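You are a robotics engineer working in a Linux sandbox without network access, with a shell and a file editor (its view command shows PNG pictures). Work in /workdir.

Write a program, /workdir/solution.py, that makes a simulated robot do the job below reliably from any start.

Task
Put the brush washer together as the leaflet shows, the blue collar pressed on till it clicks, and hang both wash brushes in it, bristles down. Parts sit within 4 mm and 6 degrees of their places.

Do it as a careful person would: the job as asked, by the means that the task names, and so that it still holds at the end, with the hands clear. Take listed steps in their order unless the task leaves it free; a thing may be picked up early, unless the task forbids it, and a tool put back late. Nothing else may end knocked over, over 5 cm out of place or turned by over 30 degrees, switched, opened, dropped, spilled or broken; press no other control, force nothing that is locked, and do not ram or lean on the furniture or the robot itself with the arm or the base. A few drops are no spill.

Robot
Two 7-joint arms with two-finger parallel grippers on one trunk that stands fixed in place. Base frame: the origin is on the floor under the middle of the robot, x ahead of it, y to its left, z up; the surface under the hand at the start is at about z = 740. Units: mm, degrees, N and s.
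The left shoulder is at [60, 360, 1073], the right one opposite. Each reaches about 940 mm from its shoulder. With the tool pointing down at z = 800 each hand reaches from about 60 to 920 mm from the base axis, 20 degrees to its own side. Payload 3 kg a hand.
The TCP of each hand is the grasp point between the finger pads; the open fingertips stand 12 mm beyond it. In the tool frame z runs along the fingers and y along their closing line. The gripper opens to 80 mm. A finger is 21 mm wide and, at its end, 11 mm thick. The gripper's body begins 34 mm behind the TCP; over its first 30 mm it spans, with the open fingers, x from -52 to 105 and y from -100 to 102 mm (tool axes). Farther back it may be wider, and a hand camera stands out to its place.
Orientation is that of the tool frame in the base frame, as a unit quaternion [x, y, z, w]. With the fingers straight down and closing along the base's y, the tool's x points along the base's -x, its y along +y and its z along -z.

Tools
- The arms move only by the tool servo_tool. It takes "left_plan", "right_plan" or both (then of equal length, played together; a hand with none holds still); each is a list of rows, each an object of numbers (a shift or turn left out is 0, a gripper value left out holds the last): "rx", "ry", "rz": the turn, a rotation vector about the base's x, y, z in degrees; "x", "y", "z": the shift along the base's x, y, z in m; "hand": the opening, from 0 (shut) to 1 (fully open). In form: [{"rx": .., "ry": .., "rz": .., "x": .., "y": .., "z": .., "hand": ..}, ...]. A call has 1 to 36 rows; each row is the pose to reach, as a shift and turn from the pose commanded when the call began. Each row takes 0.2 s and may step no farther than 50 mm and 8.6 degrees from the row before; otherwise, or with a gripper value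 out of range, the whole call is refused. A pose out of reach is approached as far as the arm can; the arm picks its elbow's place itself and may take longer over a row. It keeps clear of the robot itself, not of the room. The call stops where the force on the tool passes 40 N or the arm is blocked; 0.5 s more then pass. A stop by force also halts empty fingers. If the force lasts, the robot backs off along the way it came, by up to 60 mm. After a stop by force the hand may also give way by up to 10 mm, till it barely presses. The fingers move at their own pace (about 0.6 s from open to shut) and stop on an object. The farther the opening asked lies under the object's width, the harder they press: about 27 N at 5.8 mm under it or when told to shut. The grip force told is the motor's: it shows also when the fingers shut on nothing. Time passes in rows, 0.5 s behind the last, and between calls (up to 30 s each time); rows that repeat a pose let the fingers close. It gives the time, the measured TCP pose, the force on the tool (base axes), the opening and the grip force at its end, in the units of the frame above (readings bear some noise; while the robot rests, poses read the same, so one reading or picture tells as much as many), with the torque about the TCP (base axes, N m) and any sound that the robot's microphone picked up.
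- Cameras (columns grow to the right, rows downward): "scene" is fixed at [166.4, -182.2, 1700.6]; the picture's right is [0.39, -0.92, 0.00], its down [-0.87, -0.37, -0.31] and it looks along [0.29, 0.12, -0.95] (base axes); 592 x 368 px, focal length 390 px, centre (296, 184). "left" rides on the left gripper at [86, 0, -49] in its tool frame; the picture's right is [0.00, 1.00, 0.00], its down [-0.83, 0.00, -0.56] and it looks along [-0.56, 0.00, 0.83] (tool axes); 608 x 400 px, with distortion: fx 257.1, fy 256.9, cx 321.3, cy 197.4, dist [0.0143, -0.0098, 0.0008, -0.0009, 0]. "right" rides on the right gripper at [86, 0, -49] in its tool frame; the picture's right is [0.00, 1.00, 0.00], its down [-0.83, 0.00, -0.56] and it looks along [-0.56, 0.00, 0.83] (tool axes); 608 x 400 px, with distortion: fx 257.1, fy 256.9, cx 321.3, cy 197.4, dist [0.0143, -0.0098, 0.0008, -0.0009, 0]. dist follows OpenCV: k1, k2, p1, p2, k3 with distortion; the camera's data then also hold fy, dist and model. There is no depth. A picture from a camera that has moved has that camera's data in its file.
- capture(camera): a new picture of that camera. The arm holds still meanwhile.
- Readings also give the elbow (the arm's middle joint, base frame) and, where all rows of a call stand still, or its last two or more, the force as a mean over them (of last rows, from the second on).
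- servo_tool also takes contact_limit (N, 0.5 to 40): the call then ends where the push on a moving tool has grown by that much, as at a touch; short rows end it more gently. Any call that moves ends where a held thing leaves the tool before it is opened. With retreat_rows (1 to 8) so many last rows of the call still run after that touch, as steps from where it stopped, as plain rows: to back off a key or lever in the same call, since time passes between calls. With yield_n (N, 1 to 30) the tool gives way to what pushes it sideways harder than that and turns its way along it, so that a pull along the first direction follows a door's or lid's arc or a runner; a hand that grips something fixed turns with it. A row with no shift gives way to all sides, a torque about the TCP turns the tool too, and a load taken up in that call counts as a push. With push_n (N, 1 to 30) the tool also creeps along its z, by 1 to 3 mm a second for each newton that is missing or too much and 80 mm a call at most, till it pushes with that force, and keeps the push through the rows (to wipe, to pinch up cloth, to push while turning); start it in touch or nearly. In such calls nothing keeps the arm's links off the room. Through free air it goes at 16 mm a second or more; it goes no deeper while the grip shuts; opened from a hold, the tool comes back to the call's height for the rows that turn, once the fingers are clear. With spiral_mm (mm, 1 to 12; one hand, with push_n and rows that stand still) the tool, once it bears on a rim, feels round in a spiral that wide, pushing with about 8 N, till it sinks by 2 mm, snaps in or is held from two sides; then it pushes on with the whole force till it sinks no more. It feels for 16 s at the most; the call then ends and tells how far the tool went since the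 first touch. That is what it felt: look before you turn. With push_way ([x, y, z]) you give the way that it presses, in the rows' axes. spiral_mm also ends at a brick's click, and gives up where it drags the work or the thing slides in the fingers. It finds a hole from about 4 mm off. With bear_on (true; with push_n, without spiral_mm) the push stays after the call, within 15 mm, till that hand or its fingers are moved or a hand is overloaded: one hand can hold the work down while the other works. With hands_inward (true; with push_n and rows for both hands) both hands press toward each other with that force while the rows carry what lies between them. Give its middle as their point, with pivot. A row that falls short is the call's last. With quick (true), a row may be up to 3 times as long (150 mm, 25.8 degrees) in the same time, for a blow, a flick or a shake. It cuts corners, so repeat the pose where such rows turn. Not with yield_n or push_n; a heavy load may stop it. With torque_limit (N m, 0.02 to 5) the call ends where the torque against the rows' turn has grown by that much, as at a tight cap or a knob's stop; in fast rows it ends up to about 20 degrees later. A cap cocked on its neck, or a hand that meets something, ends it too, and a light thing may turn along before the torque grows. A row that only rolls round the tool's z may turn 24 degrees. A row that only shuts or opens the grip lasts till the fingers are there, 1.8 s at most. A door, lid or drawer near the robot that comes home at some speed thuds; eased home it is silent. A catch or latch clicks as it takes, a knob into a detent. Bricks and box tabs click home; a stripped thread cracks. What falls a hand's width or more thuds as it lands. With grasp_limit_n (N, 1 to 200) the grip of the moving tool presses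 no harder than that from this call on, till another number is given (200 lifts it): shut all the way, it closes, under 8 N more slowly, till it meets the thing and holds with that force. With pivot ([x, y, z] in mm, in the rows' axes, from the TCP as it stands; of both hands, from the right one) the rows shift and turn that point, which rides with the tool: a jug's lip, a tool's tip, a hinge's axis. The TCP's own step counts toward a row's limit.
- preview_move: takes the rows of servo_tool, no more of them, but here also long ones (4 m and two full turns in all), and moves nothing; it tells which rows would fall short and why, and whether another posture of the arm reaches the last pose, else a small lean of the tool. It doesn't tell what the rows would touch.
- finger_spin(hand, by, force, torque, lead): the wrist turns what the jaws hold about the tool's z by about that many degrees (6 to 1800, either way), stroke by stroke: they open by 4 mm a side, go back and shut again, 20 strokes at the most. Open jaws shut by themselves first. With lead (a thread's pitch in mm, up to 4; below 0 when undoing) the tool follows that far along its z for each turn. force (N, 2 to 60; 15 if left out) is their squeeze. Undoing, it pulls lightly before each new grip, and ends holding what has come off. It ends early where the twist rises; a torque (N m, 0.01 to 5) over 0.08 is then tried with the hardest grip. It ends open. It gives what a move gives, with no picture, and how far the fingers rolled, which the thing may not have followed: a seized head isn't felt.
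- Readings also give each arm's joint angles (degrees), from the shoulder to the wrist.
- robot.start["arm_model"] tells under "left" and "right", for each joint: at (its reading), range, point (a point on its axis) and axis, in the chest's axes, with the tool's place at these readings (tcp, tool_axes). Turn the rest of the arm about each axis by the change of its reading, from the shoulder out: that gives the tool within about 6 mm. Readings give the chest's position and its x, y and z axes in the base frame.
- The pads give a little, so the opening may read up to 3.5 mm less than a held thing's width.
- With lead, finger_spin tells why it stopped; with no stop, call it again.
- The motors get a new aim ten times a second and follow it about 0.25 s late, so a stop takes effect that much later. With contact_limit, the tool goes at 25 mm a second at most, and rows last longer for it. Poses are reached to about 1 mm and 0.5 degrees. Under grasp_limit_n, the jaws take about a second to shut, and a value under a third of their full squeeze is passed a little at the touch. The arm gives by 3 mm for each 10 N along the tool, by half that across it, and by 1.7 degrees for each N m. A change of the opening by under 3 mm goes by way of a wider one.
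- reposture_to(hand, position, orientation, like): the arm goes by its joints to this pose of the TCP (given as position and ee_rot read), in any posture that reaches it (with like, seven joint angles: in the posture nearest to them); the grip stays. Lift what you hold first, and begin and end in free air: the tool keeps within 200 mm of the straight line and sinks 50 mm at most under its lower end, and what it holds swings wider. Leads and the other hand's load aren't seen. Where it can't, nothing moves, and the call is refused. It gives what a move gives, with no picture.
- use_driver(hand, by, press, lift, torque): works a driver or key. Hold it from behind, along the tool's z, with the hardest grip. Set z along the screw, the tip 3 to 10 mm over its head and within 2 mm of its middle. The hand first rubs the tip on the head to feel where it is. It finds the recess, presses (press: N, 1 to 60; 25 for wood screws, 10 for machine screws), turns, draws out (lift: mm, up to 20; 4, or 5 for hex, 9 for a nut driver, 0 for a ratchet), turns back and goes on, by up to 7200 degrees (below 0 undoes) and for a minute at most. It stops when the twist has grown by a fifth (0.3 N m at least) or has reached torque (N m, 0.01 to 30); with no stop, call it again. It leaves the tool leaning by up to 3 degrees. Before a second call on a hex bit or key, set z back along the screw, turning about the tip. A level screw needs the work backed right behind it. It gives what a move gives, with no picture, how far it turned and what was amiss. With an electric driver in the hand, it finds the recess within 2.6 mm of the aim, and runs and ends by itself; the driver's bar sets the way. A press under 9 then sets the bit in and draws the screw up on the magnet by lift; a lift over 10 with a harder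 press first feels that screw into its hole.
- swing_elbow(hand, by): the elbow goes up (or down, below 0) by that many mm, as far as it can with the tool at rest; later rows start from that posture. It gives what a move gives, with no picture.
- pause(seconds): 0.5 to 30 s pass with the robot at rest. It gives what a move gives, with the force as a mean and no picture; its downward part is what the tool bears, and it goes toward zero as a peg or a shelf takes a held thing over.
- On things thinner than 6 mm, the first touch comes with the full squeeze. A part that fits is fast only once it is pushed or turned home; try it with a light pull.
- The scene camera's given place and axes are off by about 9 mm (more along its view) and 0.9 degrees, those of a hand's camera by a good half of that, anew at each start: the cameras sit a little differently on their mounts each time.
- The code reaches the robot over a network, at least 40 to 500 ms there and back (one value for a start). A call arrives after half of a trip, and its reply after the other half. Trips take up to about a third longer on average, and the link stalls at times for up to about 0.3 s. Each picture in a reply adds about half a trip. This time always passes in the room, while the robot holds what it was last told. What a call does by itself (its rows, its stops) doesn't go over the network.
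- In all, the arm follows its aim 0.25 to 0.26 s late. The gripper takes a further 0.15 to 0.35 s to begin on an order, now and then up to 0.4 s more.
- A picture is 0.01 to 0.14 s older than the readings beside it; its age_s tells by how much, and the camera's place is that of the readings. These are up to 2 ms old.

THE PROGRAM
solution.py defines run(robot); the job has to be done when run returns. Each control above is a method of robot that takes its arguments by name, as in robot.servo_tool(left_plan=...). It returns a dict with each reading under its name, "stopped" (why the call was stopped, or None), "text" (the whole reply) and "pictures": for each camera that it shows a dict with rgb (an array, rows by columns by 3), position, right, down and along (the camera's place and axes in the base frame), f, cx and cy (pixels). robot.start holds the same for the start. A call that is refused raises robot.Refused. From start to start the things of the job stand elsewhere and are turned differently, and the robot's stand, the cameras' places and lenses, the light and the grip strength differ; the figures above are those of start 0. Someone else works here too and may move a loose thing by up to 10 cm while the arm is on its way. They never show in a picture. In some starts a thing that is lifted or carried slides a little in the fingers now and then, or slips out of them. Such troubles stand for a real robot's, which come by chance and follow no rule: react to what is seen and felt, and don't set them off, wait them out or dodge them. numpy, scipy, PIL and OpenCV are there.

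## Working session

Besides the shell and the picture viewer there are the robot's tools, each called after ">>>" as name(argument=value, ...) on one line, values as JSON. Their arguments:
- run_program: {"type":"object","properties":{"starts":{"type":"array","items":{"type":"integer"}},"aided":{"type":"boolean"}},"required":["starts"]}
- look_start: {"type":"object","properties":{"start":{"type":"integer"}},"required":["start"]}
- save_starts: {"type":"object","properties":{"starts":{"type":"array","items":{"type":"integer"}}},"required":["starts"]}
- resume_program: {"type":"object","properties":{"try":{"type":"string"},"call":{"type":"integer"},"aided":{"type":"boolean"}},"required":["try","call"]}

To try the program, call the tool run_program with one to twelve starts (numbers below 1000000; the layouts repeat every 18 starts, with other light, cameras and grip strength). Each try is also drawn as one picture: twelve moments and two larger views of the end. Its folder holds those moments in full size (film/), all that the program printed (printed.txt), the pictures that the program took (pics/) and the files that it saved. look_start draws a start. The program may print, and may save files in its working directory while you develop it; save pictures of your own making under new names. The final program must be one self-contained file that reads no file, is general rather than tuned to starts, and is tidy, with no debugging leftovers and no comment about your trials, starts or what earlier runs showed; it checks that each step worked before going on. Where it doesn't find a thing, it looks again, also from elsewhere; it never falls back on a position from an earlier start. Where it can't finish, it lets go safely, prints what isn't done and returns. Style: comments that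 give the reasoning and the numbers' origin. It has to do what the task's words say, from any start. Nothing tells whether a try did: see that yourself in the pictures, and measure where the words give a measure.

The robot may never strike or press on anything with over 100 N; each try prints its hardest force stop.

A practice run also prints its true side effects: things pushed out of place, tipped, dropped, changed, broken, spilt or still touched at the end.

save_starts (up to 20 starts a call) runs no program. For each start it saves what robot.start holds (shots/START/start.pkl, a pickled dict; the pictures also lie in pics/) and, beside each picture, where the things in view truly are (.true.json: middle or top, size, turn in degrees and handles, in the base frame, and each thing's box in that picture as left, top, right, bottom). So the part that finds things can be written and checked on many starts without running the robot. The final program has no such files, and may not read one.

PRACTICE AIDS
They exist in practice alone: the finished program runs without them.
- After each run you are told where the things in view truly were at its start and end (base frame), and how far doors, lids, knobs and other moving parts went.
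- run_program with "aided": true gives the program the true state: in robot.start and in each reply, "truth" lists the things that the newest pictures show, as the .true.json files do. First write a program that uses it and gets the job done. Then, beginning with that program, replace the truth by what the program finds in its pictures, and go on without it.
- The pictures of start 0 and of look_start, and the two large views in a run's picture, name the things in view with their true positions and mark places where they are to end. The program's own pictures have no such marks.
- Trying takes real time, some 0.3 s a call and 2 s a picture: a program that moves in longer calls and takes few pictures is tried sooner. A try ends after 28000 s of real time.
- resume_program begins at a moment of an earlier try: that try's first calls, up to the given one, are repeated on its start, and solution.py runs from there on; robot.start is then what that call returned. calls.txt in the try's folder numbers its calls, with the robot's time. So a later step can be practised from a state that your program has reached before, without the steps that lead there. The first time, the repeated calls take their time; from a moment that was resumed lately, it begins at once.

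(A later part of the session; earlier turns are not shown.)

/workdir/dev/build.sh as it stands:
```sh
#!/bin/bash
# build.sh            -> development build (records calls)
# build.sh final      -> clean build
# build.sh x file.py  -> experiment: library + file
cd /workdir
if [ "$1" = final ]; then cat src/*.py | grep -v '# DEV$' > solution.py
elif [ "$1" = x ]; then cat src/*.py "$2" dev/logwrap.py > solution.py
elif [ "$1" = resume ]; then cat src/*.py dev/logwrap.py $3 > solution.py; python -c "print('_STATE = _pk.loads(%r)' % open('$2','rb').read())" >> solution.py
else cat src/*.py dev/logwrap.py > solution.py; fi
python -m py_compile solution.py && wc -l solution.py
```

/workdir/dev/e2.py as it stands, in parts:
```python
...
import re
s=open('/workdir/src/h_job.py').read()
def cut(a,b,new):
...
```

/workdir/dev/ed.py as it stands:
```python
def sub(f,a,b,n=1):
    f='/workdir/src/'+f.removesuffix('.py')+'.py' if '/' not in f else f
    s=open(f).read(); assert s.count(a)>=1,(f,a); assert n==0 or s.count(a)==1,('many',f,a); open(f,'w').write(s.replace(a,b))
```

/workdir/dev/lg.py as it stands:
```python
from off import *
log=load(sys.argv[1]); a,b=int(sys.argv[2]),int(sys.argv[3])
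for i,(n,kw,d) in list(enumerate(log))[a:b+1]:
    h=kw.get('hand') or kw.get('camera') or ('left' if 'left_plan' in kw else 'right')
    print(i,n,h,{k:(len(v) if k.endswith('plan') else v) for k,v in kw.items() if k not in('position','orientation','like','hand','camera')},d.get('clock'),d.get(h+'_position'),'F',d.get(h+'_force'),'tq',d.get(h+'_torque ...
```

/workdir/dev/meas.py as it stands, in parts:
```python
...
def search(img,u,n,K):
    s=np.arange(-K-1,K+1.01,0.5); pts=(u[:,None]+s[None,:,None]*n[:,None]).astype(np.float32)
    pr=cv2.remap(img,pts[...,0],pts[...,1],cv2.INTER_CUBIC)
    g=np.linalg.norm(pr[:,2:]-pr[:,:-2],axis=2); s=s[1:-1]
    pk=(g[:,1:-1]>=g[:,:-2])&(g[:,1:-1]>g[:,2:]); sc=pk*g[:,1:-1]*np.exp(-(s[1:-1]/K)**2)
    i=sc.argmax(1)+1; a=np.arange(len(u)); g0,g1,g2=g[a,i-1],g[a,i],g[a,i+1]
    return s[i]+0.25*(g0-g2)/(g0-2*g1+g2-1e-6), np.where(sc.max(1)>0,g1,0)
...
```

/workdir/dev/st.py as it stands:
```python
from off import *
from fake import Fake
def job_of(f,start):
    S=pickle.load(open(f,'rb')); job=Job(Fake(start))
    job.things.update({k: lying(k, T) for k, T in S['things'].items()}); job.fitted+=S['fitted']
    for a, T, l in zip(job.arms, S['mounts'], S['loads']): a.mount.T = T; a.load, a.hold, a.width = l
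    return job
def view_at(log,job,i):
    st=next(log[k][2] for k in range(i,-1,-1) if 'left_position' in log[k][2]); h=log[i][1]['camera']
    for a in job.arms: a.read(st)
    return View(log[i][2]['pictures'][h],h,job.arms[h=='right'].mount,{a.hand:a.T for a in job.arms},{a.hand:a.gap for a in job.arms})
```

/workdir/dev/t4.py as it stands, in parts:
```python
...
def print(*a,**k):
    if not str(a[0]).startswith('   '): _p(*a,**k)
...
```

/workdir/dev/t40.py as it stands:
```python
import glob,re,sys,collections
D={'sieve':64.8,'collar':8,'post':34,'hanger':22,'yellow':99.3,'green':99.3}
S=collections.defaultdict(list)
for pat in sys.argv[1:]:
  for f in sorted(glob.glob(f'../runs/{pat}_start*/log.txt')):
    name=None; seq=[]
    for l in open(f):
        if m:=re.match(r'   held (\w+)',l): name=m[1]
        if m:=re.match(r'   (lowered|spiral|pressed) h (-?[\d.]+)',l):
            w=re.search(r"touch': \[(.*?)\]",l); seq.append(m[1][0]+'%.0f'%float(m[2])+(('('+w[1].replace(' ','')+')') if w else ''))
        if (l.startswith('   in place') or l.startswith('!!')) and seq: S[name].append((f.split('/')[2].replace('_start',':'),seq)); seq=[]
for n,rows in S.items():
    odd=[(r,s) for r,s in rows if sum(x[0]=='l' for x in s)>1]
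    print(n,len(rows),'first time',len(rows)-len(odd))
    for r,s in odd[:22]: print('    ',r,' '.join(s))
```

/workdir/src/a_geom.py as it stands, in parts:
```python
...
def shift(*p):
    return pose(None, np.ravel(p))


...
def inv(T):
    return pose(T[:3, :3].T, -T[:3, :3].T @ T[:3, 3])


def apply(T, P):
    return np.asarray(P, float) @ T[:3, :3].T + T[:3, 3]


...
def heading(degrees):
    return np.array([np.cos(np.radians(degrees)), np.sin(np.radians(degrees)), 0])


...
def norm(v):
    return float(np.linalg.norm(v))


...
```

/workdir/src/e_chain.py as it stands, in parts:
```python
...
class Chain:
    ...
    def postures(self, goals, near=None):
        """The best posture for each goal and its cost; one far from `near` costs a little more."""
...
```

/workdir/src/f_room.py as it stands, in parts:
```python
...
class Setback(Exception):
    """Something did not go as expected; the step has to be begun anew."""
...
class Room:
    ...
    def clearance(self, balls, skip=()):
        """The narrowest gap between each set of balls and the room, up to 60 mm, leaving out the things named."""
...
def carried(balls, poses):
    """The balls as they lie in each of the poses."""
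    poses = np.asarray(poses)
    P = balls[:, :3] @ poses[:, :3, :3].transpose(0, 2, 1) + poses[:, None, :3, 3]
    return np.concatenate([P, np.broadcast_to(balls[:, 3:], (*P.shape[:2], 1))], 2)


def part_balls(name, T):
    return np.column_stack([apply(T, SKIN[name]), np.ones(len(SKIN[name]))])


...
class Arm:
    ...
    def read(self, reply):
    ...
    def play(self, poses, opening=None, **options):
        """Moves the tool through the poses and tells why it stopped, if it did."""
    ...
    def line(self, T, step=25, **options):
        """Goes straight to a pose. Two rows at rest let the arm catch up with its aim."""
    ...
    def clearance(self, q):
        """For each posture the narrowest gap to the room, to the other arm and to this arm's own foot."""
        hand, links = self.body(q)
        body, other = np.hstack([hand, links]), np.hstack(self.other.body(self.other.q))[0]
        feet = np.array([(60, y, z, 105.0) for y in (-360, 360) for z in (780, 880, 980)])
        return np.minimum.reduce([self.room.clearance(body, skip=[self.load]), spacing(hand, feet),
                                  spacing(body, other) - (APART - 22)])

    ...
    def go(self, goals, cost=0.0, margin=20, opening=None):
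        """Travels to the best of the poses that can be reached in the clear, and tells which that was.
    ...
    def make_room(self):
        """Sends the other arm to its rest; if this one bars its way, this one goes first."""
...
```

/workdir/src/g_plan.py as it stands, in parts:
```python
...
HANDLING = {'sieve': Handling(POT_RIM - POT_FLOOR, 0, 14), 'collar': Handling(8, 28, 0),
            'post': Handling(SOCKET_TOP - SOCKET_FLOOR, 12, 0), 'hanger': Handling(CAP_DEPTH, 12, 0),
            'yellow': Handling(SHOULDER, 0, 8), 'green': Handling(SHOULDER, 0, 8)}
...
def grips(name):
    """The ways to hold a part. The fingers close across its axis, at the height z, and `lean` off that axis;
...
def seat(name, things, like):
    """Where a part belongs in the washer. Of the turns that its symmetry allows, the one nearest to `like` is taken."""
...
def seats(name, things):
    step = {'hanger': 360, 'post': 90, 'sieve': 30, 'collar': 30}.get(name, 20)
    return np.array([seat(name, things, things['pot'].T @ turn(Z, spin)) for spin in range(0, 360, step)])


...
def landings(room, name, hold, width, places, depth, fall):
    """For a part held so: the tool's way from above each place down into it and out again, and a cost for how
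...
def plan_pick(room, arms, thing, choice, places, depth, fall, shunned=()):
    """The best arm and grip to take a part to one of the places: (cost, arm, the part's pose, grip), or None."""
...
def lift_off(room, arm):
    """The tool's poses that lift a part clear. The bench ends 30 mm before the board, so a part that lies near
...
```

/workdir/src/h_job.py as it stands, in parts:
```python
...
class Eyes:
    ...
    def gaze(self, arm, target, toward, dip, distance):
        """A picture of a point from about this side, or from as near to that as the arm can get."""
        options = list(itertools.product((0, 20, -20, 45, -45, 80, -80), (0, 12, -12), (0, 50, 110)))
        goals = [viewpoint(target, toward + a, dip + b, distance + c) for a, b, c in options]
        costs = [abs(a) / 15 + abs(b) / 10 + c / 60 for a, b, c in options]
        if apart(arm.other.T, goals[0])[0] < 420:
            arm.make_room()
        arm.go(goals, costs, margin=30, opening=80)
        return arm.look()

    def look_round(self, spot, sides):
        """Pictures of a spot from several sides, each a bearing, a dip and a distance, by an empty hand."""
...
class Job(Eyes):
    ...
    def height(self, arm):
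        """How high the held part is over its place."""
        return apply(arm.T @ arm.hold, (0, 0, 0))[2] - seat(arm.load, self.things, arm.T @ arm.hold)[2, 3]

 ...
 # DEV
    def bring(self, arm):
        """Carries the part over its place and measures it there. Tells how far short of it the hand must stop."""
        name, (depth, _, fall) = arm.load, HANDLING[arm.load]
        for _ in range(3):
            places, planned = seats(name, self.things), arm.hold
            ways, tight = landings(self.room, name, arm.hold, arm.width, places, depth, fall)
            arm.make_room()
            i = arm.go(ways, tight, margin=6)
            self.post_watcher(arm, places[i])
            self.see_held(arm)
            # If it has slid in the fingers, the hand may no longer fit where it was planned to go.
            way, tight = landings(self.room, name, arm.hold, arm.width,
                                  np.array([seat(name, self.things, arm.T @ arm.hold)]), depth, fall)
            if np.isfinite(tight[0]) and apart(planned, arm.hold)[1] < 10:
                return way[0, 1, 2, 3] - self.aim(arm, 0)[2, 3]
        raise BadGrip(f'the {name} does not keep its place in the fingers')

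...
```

>>> run_program(starts=[90,91,92,93,94,95,96,97,98,99,100,101])

```text
start 90: the program ran to its end; ended at 569 s after 203 calls; force stops 0; side effects: none; picture: runs/036_start90/film.png
truly, at the start (base frame, mm): washer pot middle [480.0, -82.0, 789.0], turned 158.0 degrees; scrub sieve middle [403.0, 193.0, 783.0], turned -23.0 degrees; square post middle [595.0, -62.0, 764.0], turned 101.0 degrees; brush hanger middle [627.0, -254.0, 764.0], turned -46.0 degrees; green wash brush middle [435.0, -262.0, 765.0], turned -90.0 degrees; yellow wash brush middle [435.0, -197.0, 765.0], turned -90.0 degrees; splash collar middle [566.0, 155.0, 763.0], turned -107.0 degrees; brush washer leaflet middle [832.0, -85.0, 873.0], turned -85.0 degrees; brush washer board middle [485.0, -66.0, 753.0], turned -90.0 degrees
truly, at the end (base frame, mm): washer pot middle [477.0, -77.0, 789.0], turned 156.0 degrees; scrub sieve middle [488.0, -81.0, 805.0], turned -22.0 degrees; square post middle [432.0, -57.0, 831.0], turned -114.0 degrees; brush hanger middle [470.0, -73.0, 886.0], turned 156.0 degrees; green wash brush middle [504.0, -89.0, 878.0], turned -134.0 degrees; yellow wash brush middle [473.0, -74.0, 879.0], turned -38.0 degrees; splash collar middle [488.0, -81.0, 832.0], turned -141.0 degrees
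The brush washer is put together, with both brushes in it.
calls 204 pictures 85 real 1096 cpu 174

start 91: the program ran to its end; ended at 426 s after 178 calls; force stops 0; side effects: none; picture: runs/036_start91/film.png
truly, at the start (base frame, mm): washer pot middle [659.0, 124.0, 789.0], turned 92.0 degrees; scrub sieve middle [612.0, 327.0, 789.0], turned 94.0 degrees; square post middle [765.0, 95.0, 764.0], turned -94.0 degrees; brush hanger middle [539.0, 13.0, 764.0], turned 168.0 degrees; green wash brush middle [606.0, -106.0, 765.0], turned -90.0 degrees; yellow wash brush middle [606.0, -41.0, 765.0], turned -90.0 degrees; splash collar middle [794.0, 318.0, 761.0], turned -34.0 degrees; brush washer board middle [655.0, 90.0, 753.0], turned -90.0 degrees
truly, at the end (base frame, mm): washer pot middle [658.0, 124.0, 789.0], turned 92.0 degrees; scrub sieve middle [658.0, 113.0, 805.0], turned 37.0 degrees; square post middle [656.0, 173.0, 831.0], turned 2.0 degrees; brush hanger middle [658.0, 132.0, 886.0], turned 92.0 degrees; green wash brush middle [659.0, 96.0, 878.0], turned 168.0 degrees; yellow wash brush middle [658.0, 130.0, 879.0], turned 167.0 degrees; splash collar middle [659.0, 113.0, 832.0], turned -55.0 degrees
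The brush washer is put together, with both brushes in it.
calls 179 pictures 71 real 946 cpu 137

start 92: the program ran to its end; ended at 566 s after 214 calls; force stops 0; side effects: none; picture: runs/036_start92/film.png
truly, at the start (base frame, mm): washer pot middle [435.0, -13.0, 789.0], turned -30.0 degrees; scrub sieve middle [479.0, 200.0, 793.0], turned 123.0 degrees; square post middle [660.0, 4.0, 764.0], turned -13.0 degrees; brush hanger middle [504.0, -287.0, 759.0], turned -73.0 degrees; green wash brush middle [504.0, -199.0, 765.0], turned -89.0 degrees; yellow wash brush middle [503.0, -134.0, 765.0], turned -89.0 degrees; splash collar middle [642.0, 255.0, 761.0], turned 132.0 degrees; brush washer board middle [550.0, -2.0, 753.0], turned -89.0 degrees
truly, at the end (base frame, mm): washer pot middle [435.0, -13.0, 789.0], turned -30.0 degrees; scrub sieve middle [426.0, -7.0, 805.0], turned 52.0 degrees; square post middle [477.0, -38.0, 831.0], turned 150.0 degrees; brush hanger middle [442.0, -17.0, 886.0], turned -30.0 degrees; green wash brush middle [410.0, 1.0, 878.0], turned 15.0 degrees; yellow wash brush middle [440.0, -16.0, 879.0], turned -15.0 degrees; splash collar middle [425.0, -8.0, 832.0], turned 72.0 degrees
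The brush washer is put together, with both brushes in it.
calls 215 pictures 86 real 1184 cpu 219

start 93: the program ran to its end; ended at 473 s after 188 calls; force stops 0; side effects: none; picture: runs/036_start93/film.png
truly, at the start (base frame, mm): washer pot middle [657.0, 104.0, 789.0], turned 98.0 degrees; scrub sieve middle [493.0, 206.0, 789.0], turned -163.0 degrees; square post middle [764.0, 121.0, 764.0], turned 101.0 degrees; brush hanger middle [605.0, -189.0, 753.0], turned -28.0 degrees; green wash brush middle [601.0, -78.0, 765.0], turned -91.0 degrees; yellow wash brush middle [603.0, -13.0, 765.0], turned -91.0 degrees; splash collar middle [788.0, 361.0, 760.0], turned -77.0 degrees; brush washer board middle [654.0, 117.0, 753.0], turned -91.0 degrees; brush washer leaflet middle [993.0, -31.0, 873.0], turned -89.0 degrees
truly, at the end (base frame, mm): washer pot middle [657.0, 104.0, 789.0], turned 98.0 degrees; scrub sieve middle [657.0, 92.0, 805.0], turned 121.0 degrees; square post middle [650.0, 152.0, 831.0], turned -82.0 degrees; brush hanger middle [656.0, 112.0, 886.0], turned 98.0 degrees; green wash brush middle [661.0, 74.0, 878.0], turned 177.0 degrees; yellow wash brush middle [656.0, 109.0, 879.0], turned 173.0 degrees; splash collar middle [658.0, 92.0, 832.0], turned -121.0 degrees
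sieve: the sieve has slipped out of the fingers
The brush washer is put together, with both brushes in it.
calls 189 pictures 74 real 960 cpu 137

start 94: the program ran to its end; ended at 607 s after 206 calls; force stops 0; side effects: none; picture: runs/036_start94/film.png
truly, at the start (base frame, mm): washer pot middle [474.0, 87.0, 789.0], turned -17.0 degrees; scrub sieve middle [440.0, 278.0, 789.0], turned -33.0 degrees; square post middle [706.0, 83.0, 764.0], turned -6.0 degrees; brush hanger middle [723.0, -56.0, 764.0], turned 138.0 degrees; green wash brush middle [538.0, -110.0, 765.0], turned -93.0 degrees; yellow wash brush middle [541.0, -45.0, 765.0], turned -93.0 degrees; splash collar middle [701.0, 303.0, 763.0], turned -156.0 degrees; brush washer board middle [596.0, 83.0, 753.0], turned -93.0 degrees
truly, at the end (base frame, mm): washer pot middle [474.0, 87.0, 789.0], turned -17.0 degrees; scrub sieve middle [463.0, 90.0, 805.0], turned -9.0 degrees; brush hanger middle [482.0, 84.0, 886.0], turned -17.0 degrees; green wash brush middle [446.0, 94.0, 878.0], turned 87.0 degrees; yellow wash brush middle [479.0, 85.0, 879.0], turned -17.0 degrees; splash collar middle [463.0, 90.0, 832.0], turned 178.0 degrees
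The brush washer is put together, with both brushes in it.
calls 207 pictures 81 real 1113 cpu 181

start 95: the program ran to its end; ended at 457 s after 170 calls; force stops 0; side effects: none; picture: runs/036_start95/film.png
truly, at the start (base frame, mm): washer pot middle [521.0, 91.0, 789.0], turned -66.0 degrees; scrub sieve middle [419.0, 306.0, 785.0], turned -149.0 degrees; square post middle [702.0, 83.0, 764.0], turned -10.0 degrees; brush hanger middle [793.0, 26.0, 753.0], turned -86.0 degrees; green wash brush middle [541.0, -117.0, 765.0], turned -90.0 degrees; yellow wash brush middle [542.0, -52.0, 765.0], turned -90.0 degrees; splash collar middle [703.0, 332.0, 761.0], turned 65.0 degrees; brush washer board middle [592.0, 78.0, 753.0], turned -90.0 degrees; brush washer leaflet middle [955.0, 119.0, 873.0], turned -88.0 degrees
truly, at the end (base frame, mm): washer pot middle [521.0, 91.0, 789.0], turned -66.0 degrees; scrub sieve middle [517.0, 101.0, 805.0], turned 133.0 degrees; square post middle [541.0, 46.0, 831.0], turned 114.0 degrees; brush hanger middle [525.0, 83.0, 886.0], turned -66.0 degrees; green wash brush middle [510.0, 117.0, 878.0], turned -27.0 degrees; yellow wash brush middle [524.0, 86.0, 879.0], turned 9.0 degrees; splash collar middle [517.0, 101.0, 832.0], turned 8.0 degrees
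The brush washer is put together, with both brushes in it.
calls 171 pictures 71 real 979 cpu 143

start 96: the program ran to its end; ended at 463 s after 189 calls; force stops 0; side effects: none; picture: runs/036_start96/film.png
truly, at the start (base frame, mm): washer pot middle [561.0, 23.0, 789.0], turned 12.0 degrees; scrub sieve middle [569.0, 201.0, 793.0], turned 66.0 degrees; square post middle [765.0, -5.0, 764.0], turned -19.0 degrees; brush hanger middle [578.0, -301.0, 753.0], turned 49.0 degrees; green wash brush middle [606.0, -205.0, 765.0], turned -90.0 degrees; yellow wash brush middle [606.0, -140.0, 765.0], turned -90.0 degrees; splash collar middle [783.0, 214.0, 762.0], turned 104.0 degrees; brush washer board middle [655.0, -10.0, 753.0], turned -90.0 degrees
truly, at the end (base frame, mm): washer pot middle [561.0, 22.0, 789.0], turned 12.0 degrees; scrub sieve middle [550.0, 18.0, 805.0], turned 28.0 degrees; square post middle [609.0, 33.0, 831.0], turned 102.0 degrees; brush hanger middle [569.0, 24.0, 886.0], turned 12.0 degrees; green wash brush middle [532.0, 17.0, 878.0], turned 115.0 degrees; yellow wash brush middle [566.0, 23.0, 879.0], turned 27.0 degrees; splash collar middle [550.0, 20.0, 832.0], turned 75.0 degrees
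The brush washer is put together, with both brushes in it.
calls 190 pictures 76 real 933 cpu 133

start 97: the program ran to its end; ended at 872 s after 152 calls; force stops 0; side effects: bw sieve on the floor; picture: runs/036_start97/film.png
truly, at the start (base frame, mm): washer pot middle [419.0, 100.0, 789.0], turned -166.0 degrees; scrub sieve middle [463.0, 384.0, 785.0], turned 133.0 degrees; square post middle [656.0, 134.0, 764.0], turned 7.0 degrees; brush hanger middle [722.0, -60.0, 753.0], turned -92.0 degrees; green wash brush middle [494.0, -65.0, 765.0], turned -91.0 degrees; yellow wash brush middle [495.0, 0.0, 765.0], turned -91.0 degrees; splash collar middle [590.0, 345.0, 763.0], turned -113.0 degrees; brush washer board middle [546.0, 130.0, 753.0], turned -91.0 degrees; brush washer leaflet middle [862.0, 228.0, 873.0], turned -90.0 degrees
truly, at the end (base frame, mm): washer pot middle [419.0, 100.0, 789.0], turned -166.0 degrees; scrub sieve middle [218.0, 153.0, 23.0], turned -143.0 degrees; square post middle [656.0, 134.0, 764.0], turned 8.0 degrees; brush hanger middle [722.0, -60.0, 753.0], turned -92.0 degrees; green wash brush middle [494.0, -65.0, 765.0], turned -91.0 degrees; yellow wash brush middle [495.0, 0.0, 765.0], turned -91.0 degrees; splash collar middle [590.0, 345.0, 763.0], turned -113.0 degrees
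sieve: the sieve has slipped out of the fingers
sieve: the sieve is not to be found
sieve: the sieve can be neither gripped nor dragged
sieve: the sieve is not to be found
Not done: sieve, collar, post, hanger, yellow, green, last look.
calls 153 pictures 64 real 1734 cpu 666

start 98: the program ran to its end; ended at 497 s after 183 calls; force stops 0; side effects: none; picture: runs/036_start98/film.png
truly, at the start (base frame, mm): washer pot middle [501.0, 44.0, 789.0], turned -75.0 degrees; scrub sieve middle [326.0, -33.0, 785.0], turned -16.0 degrees; square post middle [615.0, 30.0, 764.0], turned -65.0 degrees; brush hanger middle [678.0, 89.0, 762.0], turned 127.0 degrees; green wash brush middle [460.0, -175.0, 765.0], turned -89.0 degrees; yellow wash brush middle [459.0, -110.0, 765.0], turned -89.0 degrees; splash collar middle [425.0, 246.0, 763.0], turned -127.0 degrees; brush washer board middle [505.0, 22.0, 753.0], turned -89.0 degrees
truly, at the end (base frame, mm): washer pot middle [501.0, 44.0, 789.0], turned -75.0 degrees; scrub sieve middle [496.0, 54.0, 805.0], turned -25.0 degrees; square post middle [513.0, -3.0, 831.0], turned 105.0 degrees; brush hanger middle [503.0, 36.0, 886.0], turned -75.0 degrees; green wash brush middle [493.0, 72.0, 878.0], turned 7.0 degrees; yellow wash brush middle [502.0, 39.0, 879.0], turned -30.0 degrees; splash collar middle [498.0, 55.0, 832.0], turned -155.0 degrees
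The brush washer is put together, with both brushes in it.
calls 184 pictures 75 real 969 cpu 144

start 99: the program ran to its end; ended at 482 s after 190 calls; force stops 0; side effects: none; picture: runs/036_start99/film.png
truly, at the start (base frame, mm): washer pot middle [463.0, 98.0, 789.0], turned -101.0 degrees; scrub sieve middle [417.0, 266.0, 793.0], turned 145.0 degrees; square post middle [662.0, 68.0, 764.0], turned -20.0 degrees; brush hanger middle [597.0, 83.0, 764.0], turned 43.0 degrees; green wash brush middle [500.0, -131.0, 765.0], turned -91.0 degrees; yellow wash brush middle [501.0, -66.0, 765.0], turned -91.0 degrees; splash collar middle [621.0, 309.0, 763.0], turned 50.0 degrees; brush washer board middle [552.0, 64.0, 753.0], turned -91.0 degrees; brush washer leaflet middle [871.0, 30.0, 873.0], turned -84.0 degrees
truly, at the end (base frame, mm): washer pot middle [463.0, 98.0, 789.0], turned -101.0 degrees; scrub sieve middle [465.0, 110.0, 805.0], turned 144.0 degrees; square post middle [453.0, 50.0, 831.0], turned 79.0 degrees; brush hanger middle [461.0, 90.0, 886.0], turned -101.0 degrees; green wash brush middle [467.0, 126.0, 878.0], turned -32.0 degrees; yellow wash brush middle [462.0, 92.0, 879.0], turned -53.0 degrees; splash collar middle [465.0, 109.0, 832.0], turned 0.0 degrees
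The brush washer is put together, with both brushes in it.
calls 191 pictures 79 real 1024 cpu 156

start 100: the program ran to its end; ended at 806 s after 278 calls; force stops 0; side effects: none; picture: runs/036_start100/film.png
truly, at the start (base frame, mm): washer pot middle [573.0, 64.0, 789.0], turned -7.0 degrees; scrub sieve middle [533.0, 221.0, 793.0], turned 135.0 degrees; square post middle [701.0, 33.0, 764.0], turned -48.0 degrees; brush hanger middle [735.0, -98.0, 764.0], turned -134.0 degrees; green wash brush middle [549.0, -173.0, 765.0], turned -88.0 degrees; yellow wash brush middle [546.0, -108.0, 765.0], turned -88.0 degrees; splash collar middle [693.0, 225.0, 763.0], turned 18.0 degrees; brush washer board middle [591.0, 24.0, 753.0], turned -88.0 degrees
truly, at the end (base frame, mm): washer pot middle [573.0, 64.0, 789.0], turned -7.0 degrees; scrub sieve middle [562.0, 64.0, 805.0], turned 103.0 degrees; square post middle [622.0, 58.0, 831.0], turned -7.0 degrees; brush hanger middle [581.0, 63.0, 886.0], turned -7.0 degrees; green wash brush middle [544.0, 67.0, 878.0], turned 128.0 degrees; yellow wash brush middle [577.0, 63.0, 879.0], turned 34.0 degrees; splash collar middle [561.0, 65.0, 832.0], turned -9.0 degrees
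post: the post has slipped out of the fingers
hanger: the hanger is not where it was
The brush washer is put together, with both brushes in it.
calls 279 pictures 117 real 1361 cpu 281

start 101: the program ran to its end; ended at 451 s after 186 calls; force stops 0; side effects: none; picture: runs/036_start101/film.png
truly, at the start (base frame, mm): washer pot middle [570.0, -42.0, 789.0], turned 85.0 degrees; scrub sieve middle [400.0, 134.0, 789.0], turned -42.0 degrees; square post middle [663.0, -6.0, 764.0], turned 120.0 degrees; brush hanger middle [661.0, -262.0, 762.0], turned -36.0 degrees; green wash brush middle [497.0, -201.0, 765.0], turned -92.0 degrees; yellow wash brush middle [499.0, -136.0, 765.0], turned -92.0 degrees; splash collar middle [677.0, 240.0, 761.0], turned -25.0 degrees; brush washer board middle [553.0, -7.0, 753.0], turned -92.0 degrees
truly, at the end (base frame, mm): washer pot middle [570.0, -42.0, 789.0], turned 85.0 degrees; scrub sieve middle [567.0, -53.0, 805.0], turned -72.0 degrees; square post middle [574.0, 6.0, 831.0], turned -95.0 degrees; brush hanger middle [570.0, -34.0, 886.0], turned 85.0 degrees; green wash brush middle [567.0, -71.0, 878.0], turned 158.0 degrees; yellow wash brush middle [570.0, -38.0, 879.0], turned 70.0 degrees; splash collar middle [568.0, -54.0, 832.0], turned -70.0 degrees
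The brush washer is put together, with both brushes in it.
calls 187 pictures 77 real 975 cpu 139
```

```bash
cd /workdir; sed -n 9,22p runs/036_start97/log.txt | cut -c1-200; cd dev; python lg.py ../runs/036_start97 27 34 | cut -c1-170; OMP_NUM_THREADS=1 python t40.py 033 036 | cut -c1-200; grep -h "lost:" ../runs/0{20,26,32,33,34,36}_*/log.txt | wc -l
```

```text
   spot post 0.65 (array([655.37, 134.19, 763.55]), array([ 0.02,  1.  , -0.01]))
-- call 23 clock 35.3 cpu 52 []
   plan sieve left cost 1.4 grip at [ 0.  0. 77.] along [ 0.  0. -1.] x [ 1. -0.  0.]
   there sieve 0.70 moved 1.0 [-0.13  0.45  0.42 -0.29  0.14  0.01]
   there sieve 0.73 moved 0.5 [ 0.2  -0.12  0.39  0.01  0.09  0.02]
   gap 11.8 miss [-0.99  0.71  0.71  0.15  0.19  0.18] [-0.15 -0.42  0.17]
      heard thud
      lost: stopped in row 12 (left hand): the held thing left the tool; the commanded pose is now the measured one 0.0 [448.7 215.2 955.4] {'heard': 'thud', 'stopped in row 12 (left hand)': 'the held
sieve: the sieve has slipped out of the fingers
!! setback at call 31 [('left', None, 0.0, array([448.7, 215.2, 955.4])), ('right', None, 80.0, array([ 289.9, -558.3, 1091.1]))] {'sieve'}
-- call 32 clock 112.7 cpu 59 []
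   spot sieve 0.17 (array([207.11, 288.2 , 778.44]), array([ 0.91, -0.  , -0.41]))
   spot sieve 0.24 (array([403.93,  -0.66, 774.79]), array([ 0.75,  0.02, -0.66]))
      follow left [-25. -28.  39. 157.  24.  48.  44.] [  9. -23.   3. 158.   1.  44.  62.] (0.8922007361738369, 0.19737980513641362) False
27 servo_tool left {'left_plan': 7, 'contact_limit': 6} 99.2 [466.9, 394.5, 818.0] F [0.3, 0.3, 0.0] tq [-0.01, 0.01, 0.01] gap 28.4  
28 capture left {} None None F None tq None gap None  
29 servo_tool left {'left_plan': 4} 101.6 [466.9, 394.5, 818.1] F [-0.7, -0.3, 1.0] tq [0.0, -0.03, 0.0] gap 11.8  
30 servo_tool left {'left_plan': 7, 'contact_limit': 10} 105.2 [466.4, 395.0, 878.8] F [-0.5, 0.4, -1.0] tq [0.02, -0.01, 0.01] gap 11.8  
31 servo_tool left {'left_plan': 18} 109.3 [448.7, 215.2, 955.4] F [1.0, -0.7, -0.2] tq [0.03, -0.01, -0.02] gap 0.0 stopped in row 12 (left hand): the held thing left th
32 servo_tool left {'left_plan': 7, 'contact_limit': 15} 112.7 [453.4, 221.3, 1010.0] F [1.7, -0.1, 0.7] tq [0.01, -0.01, 0.0] gap 0.0  
33 servo_tool left {'left_plan': 5} 115.3 [408.6, 250.0, 999.1] F [-0.1, -0.3, -0.3] tq [-0.03, 0.01, 0.0] gap 80.1  
34 capture left {} None None F None tq None gap None  
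sieve 22 first time 22
collar 23 first time 18
     033:81 l7 l0
     033:82 l7 l0
     036:91 l7 l0
     036:93 l8 l7 s-0(-2.6,0.6,-5.3)
     036:99 l8 l0
post 23 first time 18
     033:84 l36 l31 s-3(-0.2,-1.5,-34.0)
     036:100 l31 l1 p1
     036:90 l35 l33 s-1(-1.7,7.5,-0.7)
     036:93 l35 l-1
     036:96 l34 l33 s-0(1.3,-1.3,-34.0)
hanger 23 first time 20
     033:81 l23 l1
     033:83 l22 l22 s0(-3.8,0.3,-22.0)
     033:88 l23 l2 p2
yellow 23 first time 23
green 23 first time 23
28
```

```bash
cd /workdir/dev; cat > t44.py <<'EOF'
# how far dropped parts end from where they were lost
import glob,re,sys,pickle,numpy as np
name=sys.argv[1]; rows=[]
for f in sorted(glob.glob('../runs/*/log.txt')):
    L=open(f).read().split('\n')
    for i,l in enumerate(L):
        if l.startswith(f'{name}: the {name} has slipped'):
            j=max(k for k in range(i) if 'lost:' in L[k]); m=re.search(r'\[ *([-\d.]+) +([-\d.]+) +([-\d.]+) *\]',L[j]); p=np.array(m.groups(),float)
            forced=any('letting go' in x for x in L[j-3:j]); res='?'
            for x in L[i+1:i+40]:
                if m:=re.match(rf'   spot {name} (\S+) \(array\(\[(.*?)\]\), array\(\[(.*?)\]',x):
                    if float(m[1])>0.6:
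                        q=np.array(m[2].split(','),float); res='%3.0f mm off, up %.2f'%(np.hypot(*(q-p)[:2]),float(m[3].split(',')[2])); break
                if 'not to be found' in x: res='LOST'; break
                if re.match(r'   plan',x): res='in/on washer'; break
            rows.append((p[2],f.split('/')[2],'forced' if forced else '',res))
for r in sorted(rows): print(*r)
EOF
python t44.py sieve
```

```text
851.8 026_start72    2 mm off, up 1.00
868.8 023_start60    2 mm off, up 1.00
880.8 034_start57  LOST
882.6 023_start57 forced in/on washer
884.3 018_start50   31 mm off, up 0.96
885.7 031_start60    2 mm off, up 1.00
887.6 023_start56 forced   1 mm off, up 1.00
888.5 034_start54   18 mm off, up 0.98
916.6 023_start62 forced  26 mm off, up 0.96
931.7 023_start54 forced  40 mm off, up 1.00
939.9 023_start61 forced LOST
943.5 023_start60 forced 100 mm off, up -0.55
944.1 020_start43  157 mm off, up -0.42
944.2 035_start61  110 mm off, up -0.42
944.3 017_start34  100 mm off, up 1.00
944.6 034_start54   91 mm off, up 0.98
944.8 026_start72  LOST
944.8 036_start93  in/on washer
945.2 026_start69  in/on washer
946.1 023_start63 forced in/on washer
950.9 023_start65 forced  96 mm off, up -0.42
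952.5 023_start58 forced 191 mm off, up -0.28
955.4 036_start97  LOST
957.4 023_start55 forced 196 mm off, up 0.98
958.0 023_start59 forced 197 mm off, up -0.42
958.9 023_start54  LOST
960.3 023_start64 forced 306 mm off, up -0.42
960.8 033_start82  123 mm off, up -0.54
```

```bash
cd /workdir/dev; cat > /tmp/e.py <<'EOF'
from ed import *
sub('h_job', '''    def bring(self, arm):
''', '''    def draw_near(self, arm, above, tight):
        """Takes a round part low over the board to the pot's safer side, and only there raises it to the level of
        one of the poses `above`. Should it fall from that height, it may roll as far as the bench's edge."""
        sides = [120 * heading(way) for way in range(0, 360, 30)]       # 28 mm between collar and pot
        spots = self.things['pot'].T[:3, 3] + sides
        detour = cdist(spots, [arm.T[:3, 3]])[:, 0] - 3 * np.minimum(apply(inv(self.things['board'].T), spots)[:, 0], 0)
        ways = [[shift(side - 60 * Z) @ tool, shift(side) @ tool, tool] for side in sides for tool in above]
        with contextlib.suppress(NoWay):        # then it goes the direct way
            arm.line(ways[arm.go(ways, np.add.outer(detour / 60, tight).ravel(), margin=15)][1], contact_limit=10)

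    def bring(self, arm):
''')
sub('h_job', '''            arm.make_room()
            i = arm.go(ways, tight, margin=6)
''', '''            arm.make_room()
            if name in ('sieve', 'collar') and self.height(arm) < depth:
                self.draw_near(arm, ways[:, 0], tight)
            i = arm.go(ways, tight, margin=6)
''')
EOF
PYTHONPATH=. python /tmp/e.py; cat > t45.py <<'EOF'
# dry run of the low carry
from st import *
import off
for run in sys.argv[1:]:
  for name in ('sieve','collar'):
    f=sorted(glob.glob(f'../runs/{run}/state_*.pkl'),key=lambda f:int(f.split('_')[-1][:-4]))[1]
    job=job_of(f,int(run.split('start')[1])%18); th=job.things[name]; H=HANDLING[name]; B=inv(job.things['board'].T)
    if name=='collar': job.things['sieve'].T=seat('sieve',job.things,np.eye(4)); job.fitted.append('sieve')
    p=plan_pick(job.room,job.arms,th,grips(name),seats(name,job.things),H.depth,H.fall)
    _,arm,lie,g=p; th.T=lie; arm.make_room(); arm.T=lie@g.tool; arm.q=arm.chain.postures([arm.T])[0][0]
    arm.robot.d.update({arm.hand+'_position':arm.T[:3,3],arm.hand+'_ee_rot':Rotation.from_matrix(arm.T[:3,:3]).as_quat(),arm.hand+'_joint angles':arm.q,arm.hand+'_finger_gap':g.width})
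    arm.load,arm.hold,arm.width,arm.gap=name,g.hold,g.width,g.width
    P=[]; play=arm.play
    def rec(poses,*a,**k):
        poses=list(poses); P.extend(apply(B@T@arm.hold,(0,0,0)) for T in poses); return play(poses,*a,**k)
    arm.play=rec
    for T in lift_off(job.room,arm): arm.line(T)
    t=time.time(); ways,tight=landings(job.room,name,arm.hold,arm.width,seats(name,job.things),H.depth,H.fall); h=job.height(arm)
    job.draw_near(arm,ways[:,0],tight); st=P[-1]; arm.go(ways,tight,margin=6); P=np.array(P); d=np.linalg.norm(np.diff(P,axis=0),axis=1)
    print(run[4:],name,'h %.0f'%h,'from',P[0][:2].round(),'stage',st.round(),'to',P[-1].round(),'path %.0f high %.0f top %.0f'%(d.sum(),d[P[1:,2]>70].sum(),P[:,2].max()),'%.1fs'%(time.time()-t),flush=True)
EOF
export OMP_NUM_THREADS=1; (python t45.py 036_start9{0,1,2,3,4,5,6,7,8} | grep -v "plan " > a.log) & python t45.py 036_start{99,100,101} 033_start8{4,5,6,7,8,9} | grep -v "plan " > b.log; wait; cat a.log b.log | sed 's/  */ /g; s/\.\([] ]\)/\1/g'
```

```text
start90 sieve h 38 from [-82 260] stage [ 5 100 116] to [ 5 -20 116] path 415 high 172 top 117 2.7s
start90 collar h -9 from [ 80 223] stage [ 65 84 116] to [ 5 -20 116] path 408 high 208 top 166 3.4s
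start91 sieve h 45 from [-42 226] stage [ 4 143 116] to [ 4 23 116] path 327 high 172 top 116 3.1s
start91 collar h -11 from [138 227] stage [ 64 127 116] to [ 4 23 116] path 393 high 208 top 166 3.6s
start92 sieve h 49 from [-68 204] stage [-20 56 116] to [-125 -3 116] path 388 high 172 top 117 2.7s
start92 collar h -12 from [ 96 255] stage [-20 56 116] to [-125 -3 116] path 517 high 225 top 161 3.1s
start93 sieve h 51 from [-152 90] stage [ 3 95 116] to [ 5 -25 116] path 442 high 271 top 116 3.1s
start93 collar h -12 from [130 245] stage [ 63 80 116] to [ 5 -25 116] path 446 high 208 top 166 3.1s
start94 sieve h 52 from [-155 194] stage [-13 7 116] to [-133 1 116] path 519 high 172 top 116 2.7s
start94 collar h -9 from [ 95 225] stage [-32 66 116] to [-133 1 116] path 473 high 208 top 166 3.0s
start95 sieve h 48 from [-164 222] stage [-16 127 116] to [-75 23 116] path 441 high 172 top 116 3.5s
start95 collar h -11 from [111 253] stage [ 28 84 116] to [-75 23 116] path 457 high 208 top 166 3.4s
start96 sieve h 49 from [-86 212] stage [ -1 90 116] to [-105 30 116] path 381 high 172 top 117 2.8s
start96 collar h -10 from [127 222] stage [ -1 -30 116] to [-105 30 116] path 605 high 450 top 166 4.5s
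start97 sieve h 41 from [-89 243] stage [-12 33 116] to [-115 -29 116] path 459 high 172 top 117 3.2s
start97 collar h -9 from [ 41 216] stage [-12 33 116] to [-115 -29 116] path 461 high 208 top 166 3.2s
start98 sieve h 48 from [-170 -53] stage [ -9 -86 116] to [ -6 34 116] path 410 high 172 top 118 2.9s
start98 collar h -9 from [-74 227] stage [ -3 154 116] to [ -6 34 116] path 370 high 208 top 166 2.2s
start99 sieve h 45 from [-137 201] stage [ 16 106 116] to [-87 44 116] path 425 high 172 top 117 2.6s
start99 collar h -10 from [ 67 243] stage [ 16 106 116] to [-87 44 116] path 415 high 208 top 166 3.2s
start100 sieve h 49 from [-51 200] stage [ 36 144 116] to [-28 42 116] path 335 high 172 top 116 2.7s
start100 collar h -9 from [109 198] stage [ 36 144 116] to [-28 42 116] path 359 high 208 top 166 3.3s
start101 sieve h 52 from [-148 141] stage [ 13 74 116] to [ 17 -46 116] path 424 high 172 top 116 2.6s
start101 collar h -11 from [115 250] stage [119 18 116] to [ 17 -46 116] path 501 high 208 top 166 3.2s
start84 sieve h 45 from [-67 233] stage [ 3 124 116] to [ 3 4 116] path 362 high 172 top 116 2.8s
start84 collar h -9 from [ 86 228] stage [ 63 108 116] to [ 3 4 116] path 390 high 208 top 166 2.9s
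start85 sieve h 52 from [-151 176] stage [ -2 63 116] to [-107 7 116] path 452 high 172 top 117 2.9s
start85 collar h -12 from [147 227] stage [ -2 63 116] to [-107 7 116] path 491 high 208 top 166 3.1s
start86 sieve h 46 from [-36 225] stage [ -2 55 116] to [-100 -14 116] path 406 high 172 top 117 2.4s
start86 collar h -9 from [127 155] stage [ -2 55 116] to [-100 -14 116] path 433 high 208 top 166 3.7s
start87 sieve h 42 from [ -1 255] stage [ 21 98 116] to [-83 39 116] path 390 high 172 top 117 3.2s
start87 collar h -9 from [143 172] stage [ 21 98 116] to [-83 39 116] path 411 high 208 top 166 4.0s
start88 sieve h 49 from [-76 195] stage [ 39 127 116] to [-11 18 116] path 366 high 172 top 116 3.1s
start88 collar h -13 from [ 40 264] stage [-22 138 116] to [-11 18 116] path 409 high 208 top 166 3.3s
start89 sieve h 47 from [-162 73] stage [-19 87 116] to [-16 -33 116] path 381 high 172 top 116 3.2s
start89 collar h -9 from [112 219] stage [ 42 73 116] to [-16 -33 116] path 431 high 208 top 166 2.9s
```

```bash
cd /workdir/dev; cat > /tmp/e.py <<'EOF'
from ed import *
s=open('/workdir/src/h_job.py').read()
a=s.index("    def draw_near(self"); b=s.index("    def bring(self")
s=s[:a]+'''    def draw_near(self, arm, above, tight):
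        """Takes a round part low over the board to the pot's safer side, and only there raises it, to one of the
        poses `above` the pot. Should it fall from that height, it may roll as far as the bench's edge."""
        board, balls = self.things['board'].T, part_balls(arm.load, arm.hold)
        here, ways, cost = apply(arm.T @ arm.hold, (0, 0, 0)), [], []
        for side in (120 * heading(way) for way in range(0, 360, 30)):      # 28 mm between collar and pot
            spot = np.r_[(self.things['pot'].T[:3, 3] + side)[:2], here[2]]
            track = [shift(share * (spot - here)) @ arm.T for share in np.linspace(0.2, 1, 9)]
            barred = self.room.clearance(carried(balls, track), skip=[arm.load]).min() < 25
            ways += [[shift(side - 60 * Z) @ tool, shift(side) @ tool, tool] for tool in above]
            cost += list(tight + norm(spot - here) / 60 - min(0, apply(inv(board), spot)[0]) / 20 + 4 * barred)
        with contextlib.suppress(NoWay):        # then it goes the direct way
            if any(arm.line(tool) for tool in ways[arm.go(ways, cost, margin=15)][1:]):
                raise Setback(f'the {arm.hand} arm met something on its way')

'''+s[b:]
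open('/workdir/src/h_job.py','w').write(s)
EOF
PYTHONPATH=. python /tmp/e.py; export OMP_NUM_THREADS=1; (python t45.py 036_start9{0,1,2,3,4,5,6,7,8} | grep -v "plan " > a.log) & python t45.py 036_start{99,100,101} 033_start8{4,5,6,7,8,9} | grep -v "plan " > b.log; wait; cat a.log b.log | sed 's/  */ /g; s/\.\([] ]\)/\1/g' | awk '{print $1,$2,$(NF-5),$(NF-3),$(NF-1)}' | tr '\n' ';'
```

```text
start90 sieve 415 172 116;start90 collar 371 172 116;start91 sieve 327 172 116;start91 collar 378 172 116;start92 sieve 388 172 116;start92 collar 464 172 116;start93 sieve 346 175 116;start93 collar 410 172 116;start94 sieve 457 173 116;start94 collar 437 172 116;start95 sieve 442 174 116;start95 collar 420 172 116;start96 sieve 320 172 116;start96 collar 427 172 116;start97 sieve 459 172 116;start97 collar 424 172 116;start98 sieve 352 173 116;start98 collar 333 172 116;start99 sieve 425 173 116;start99 collar 379 172 116;start100 sieve 335 172 116;start100 collar 323 172 116;start101 sieve 403 172 116;start101 collar 465 172 116;start84 sieve 362 172 116;start84 collar 354 172 116;start85 sieve 454 174 116;start85 collar 455 172 116;start86 sieve 406 172 116;start86 collar 397 172 116;start87 sieve 390 172 116;start87 collar 375 172 116;start88 sieve 311 172 116;start88 collar 373 172 116;start89 sieve 381 172 116;start89 collar 395 172 116;
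```

```bash
cd /workdir; dev/build.sh
```

```text
2134 solution.py
```

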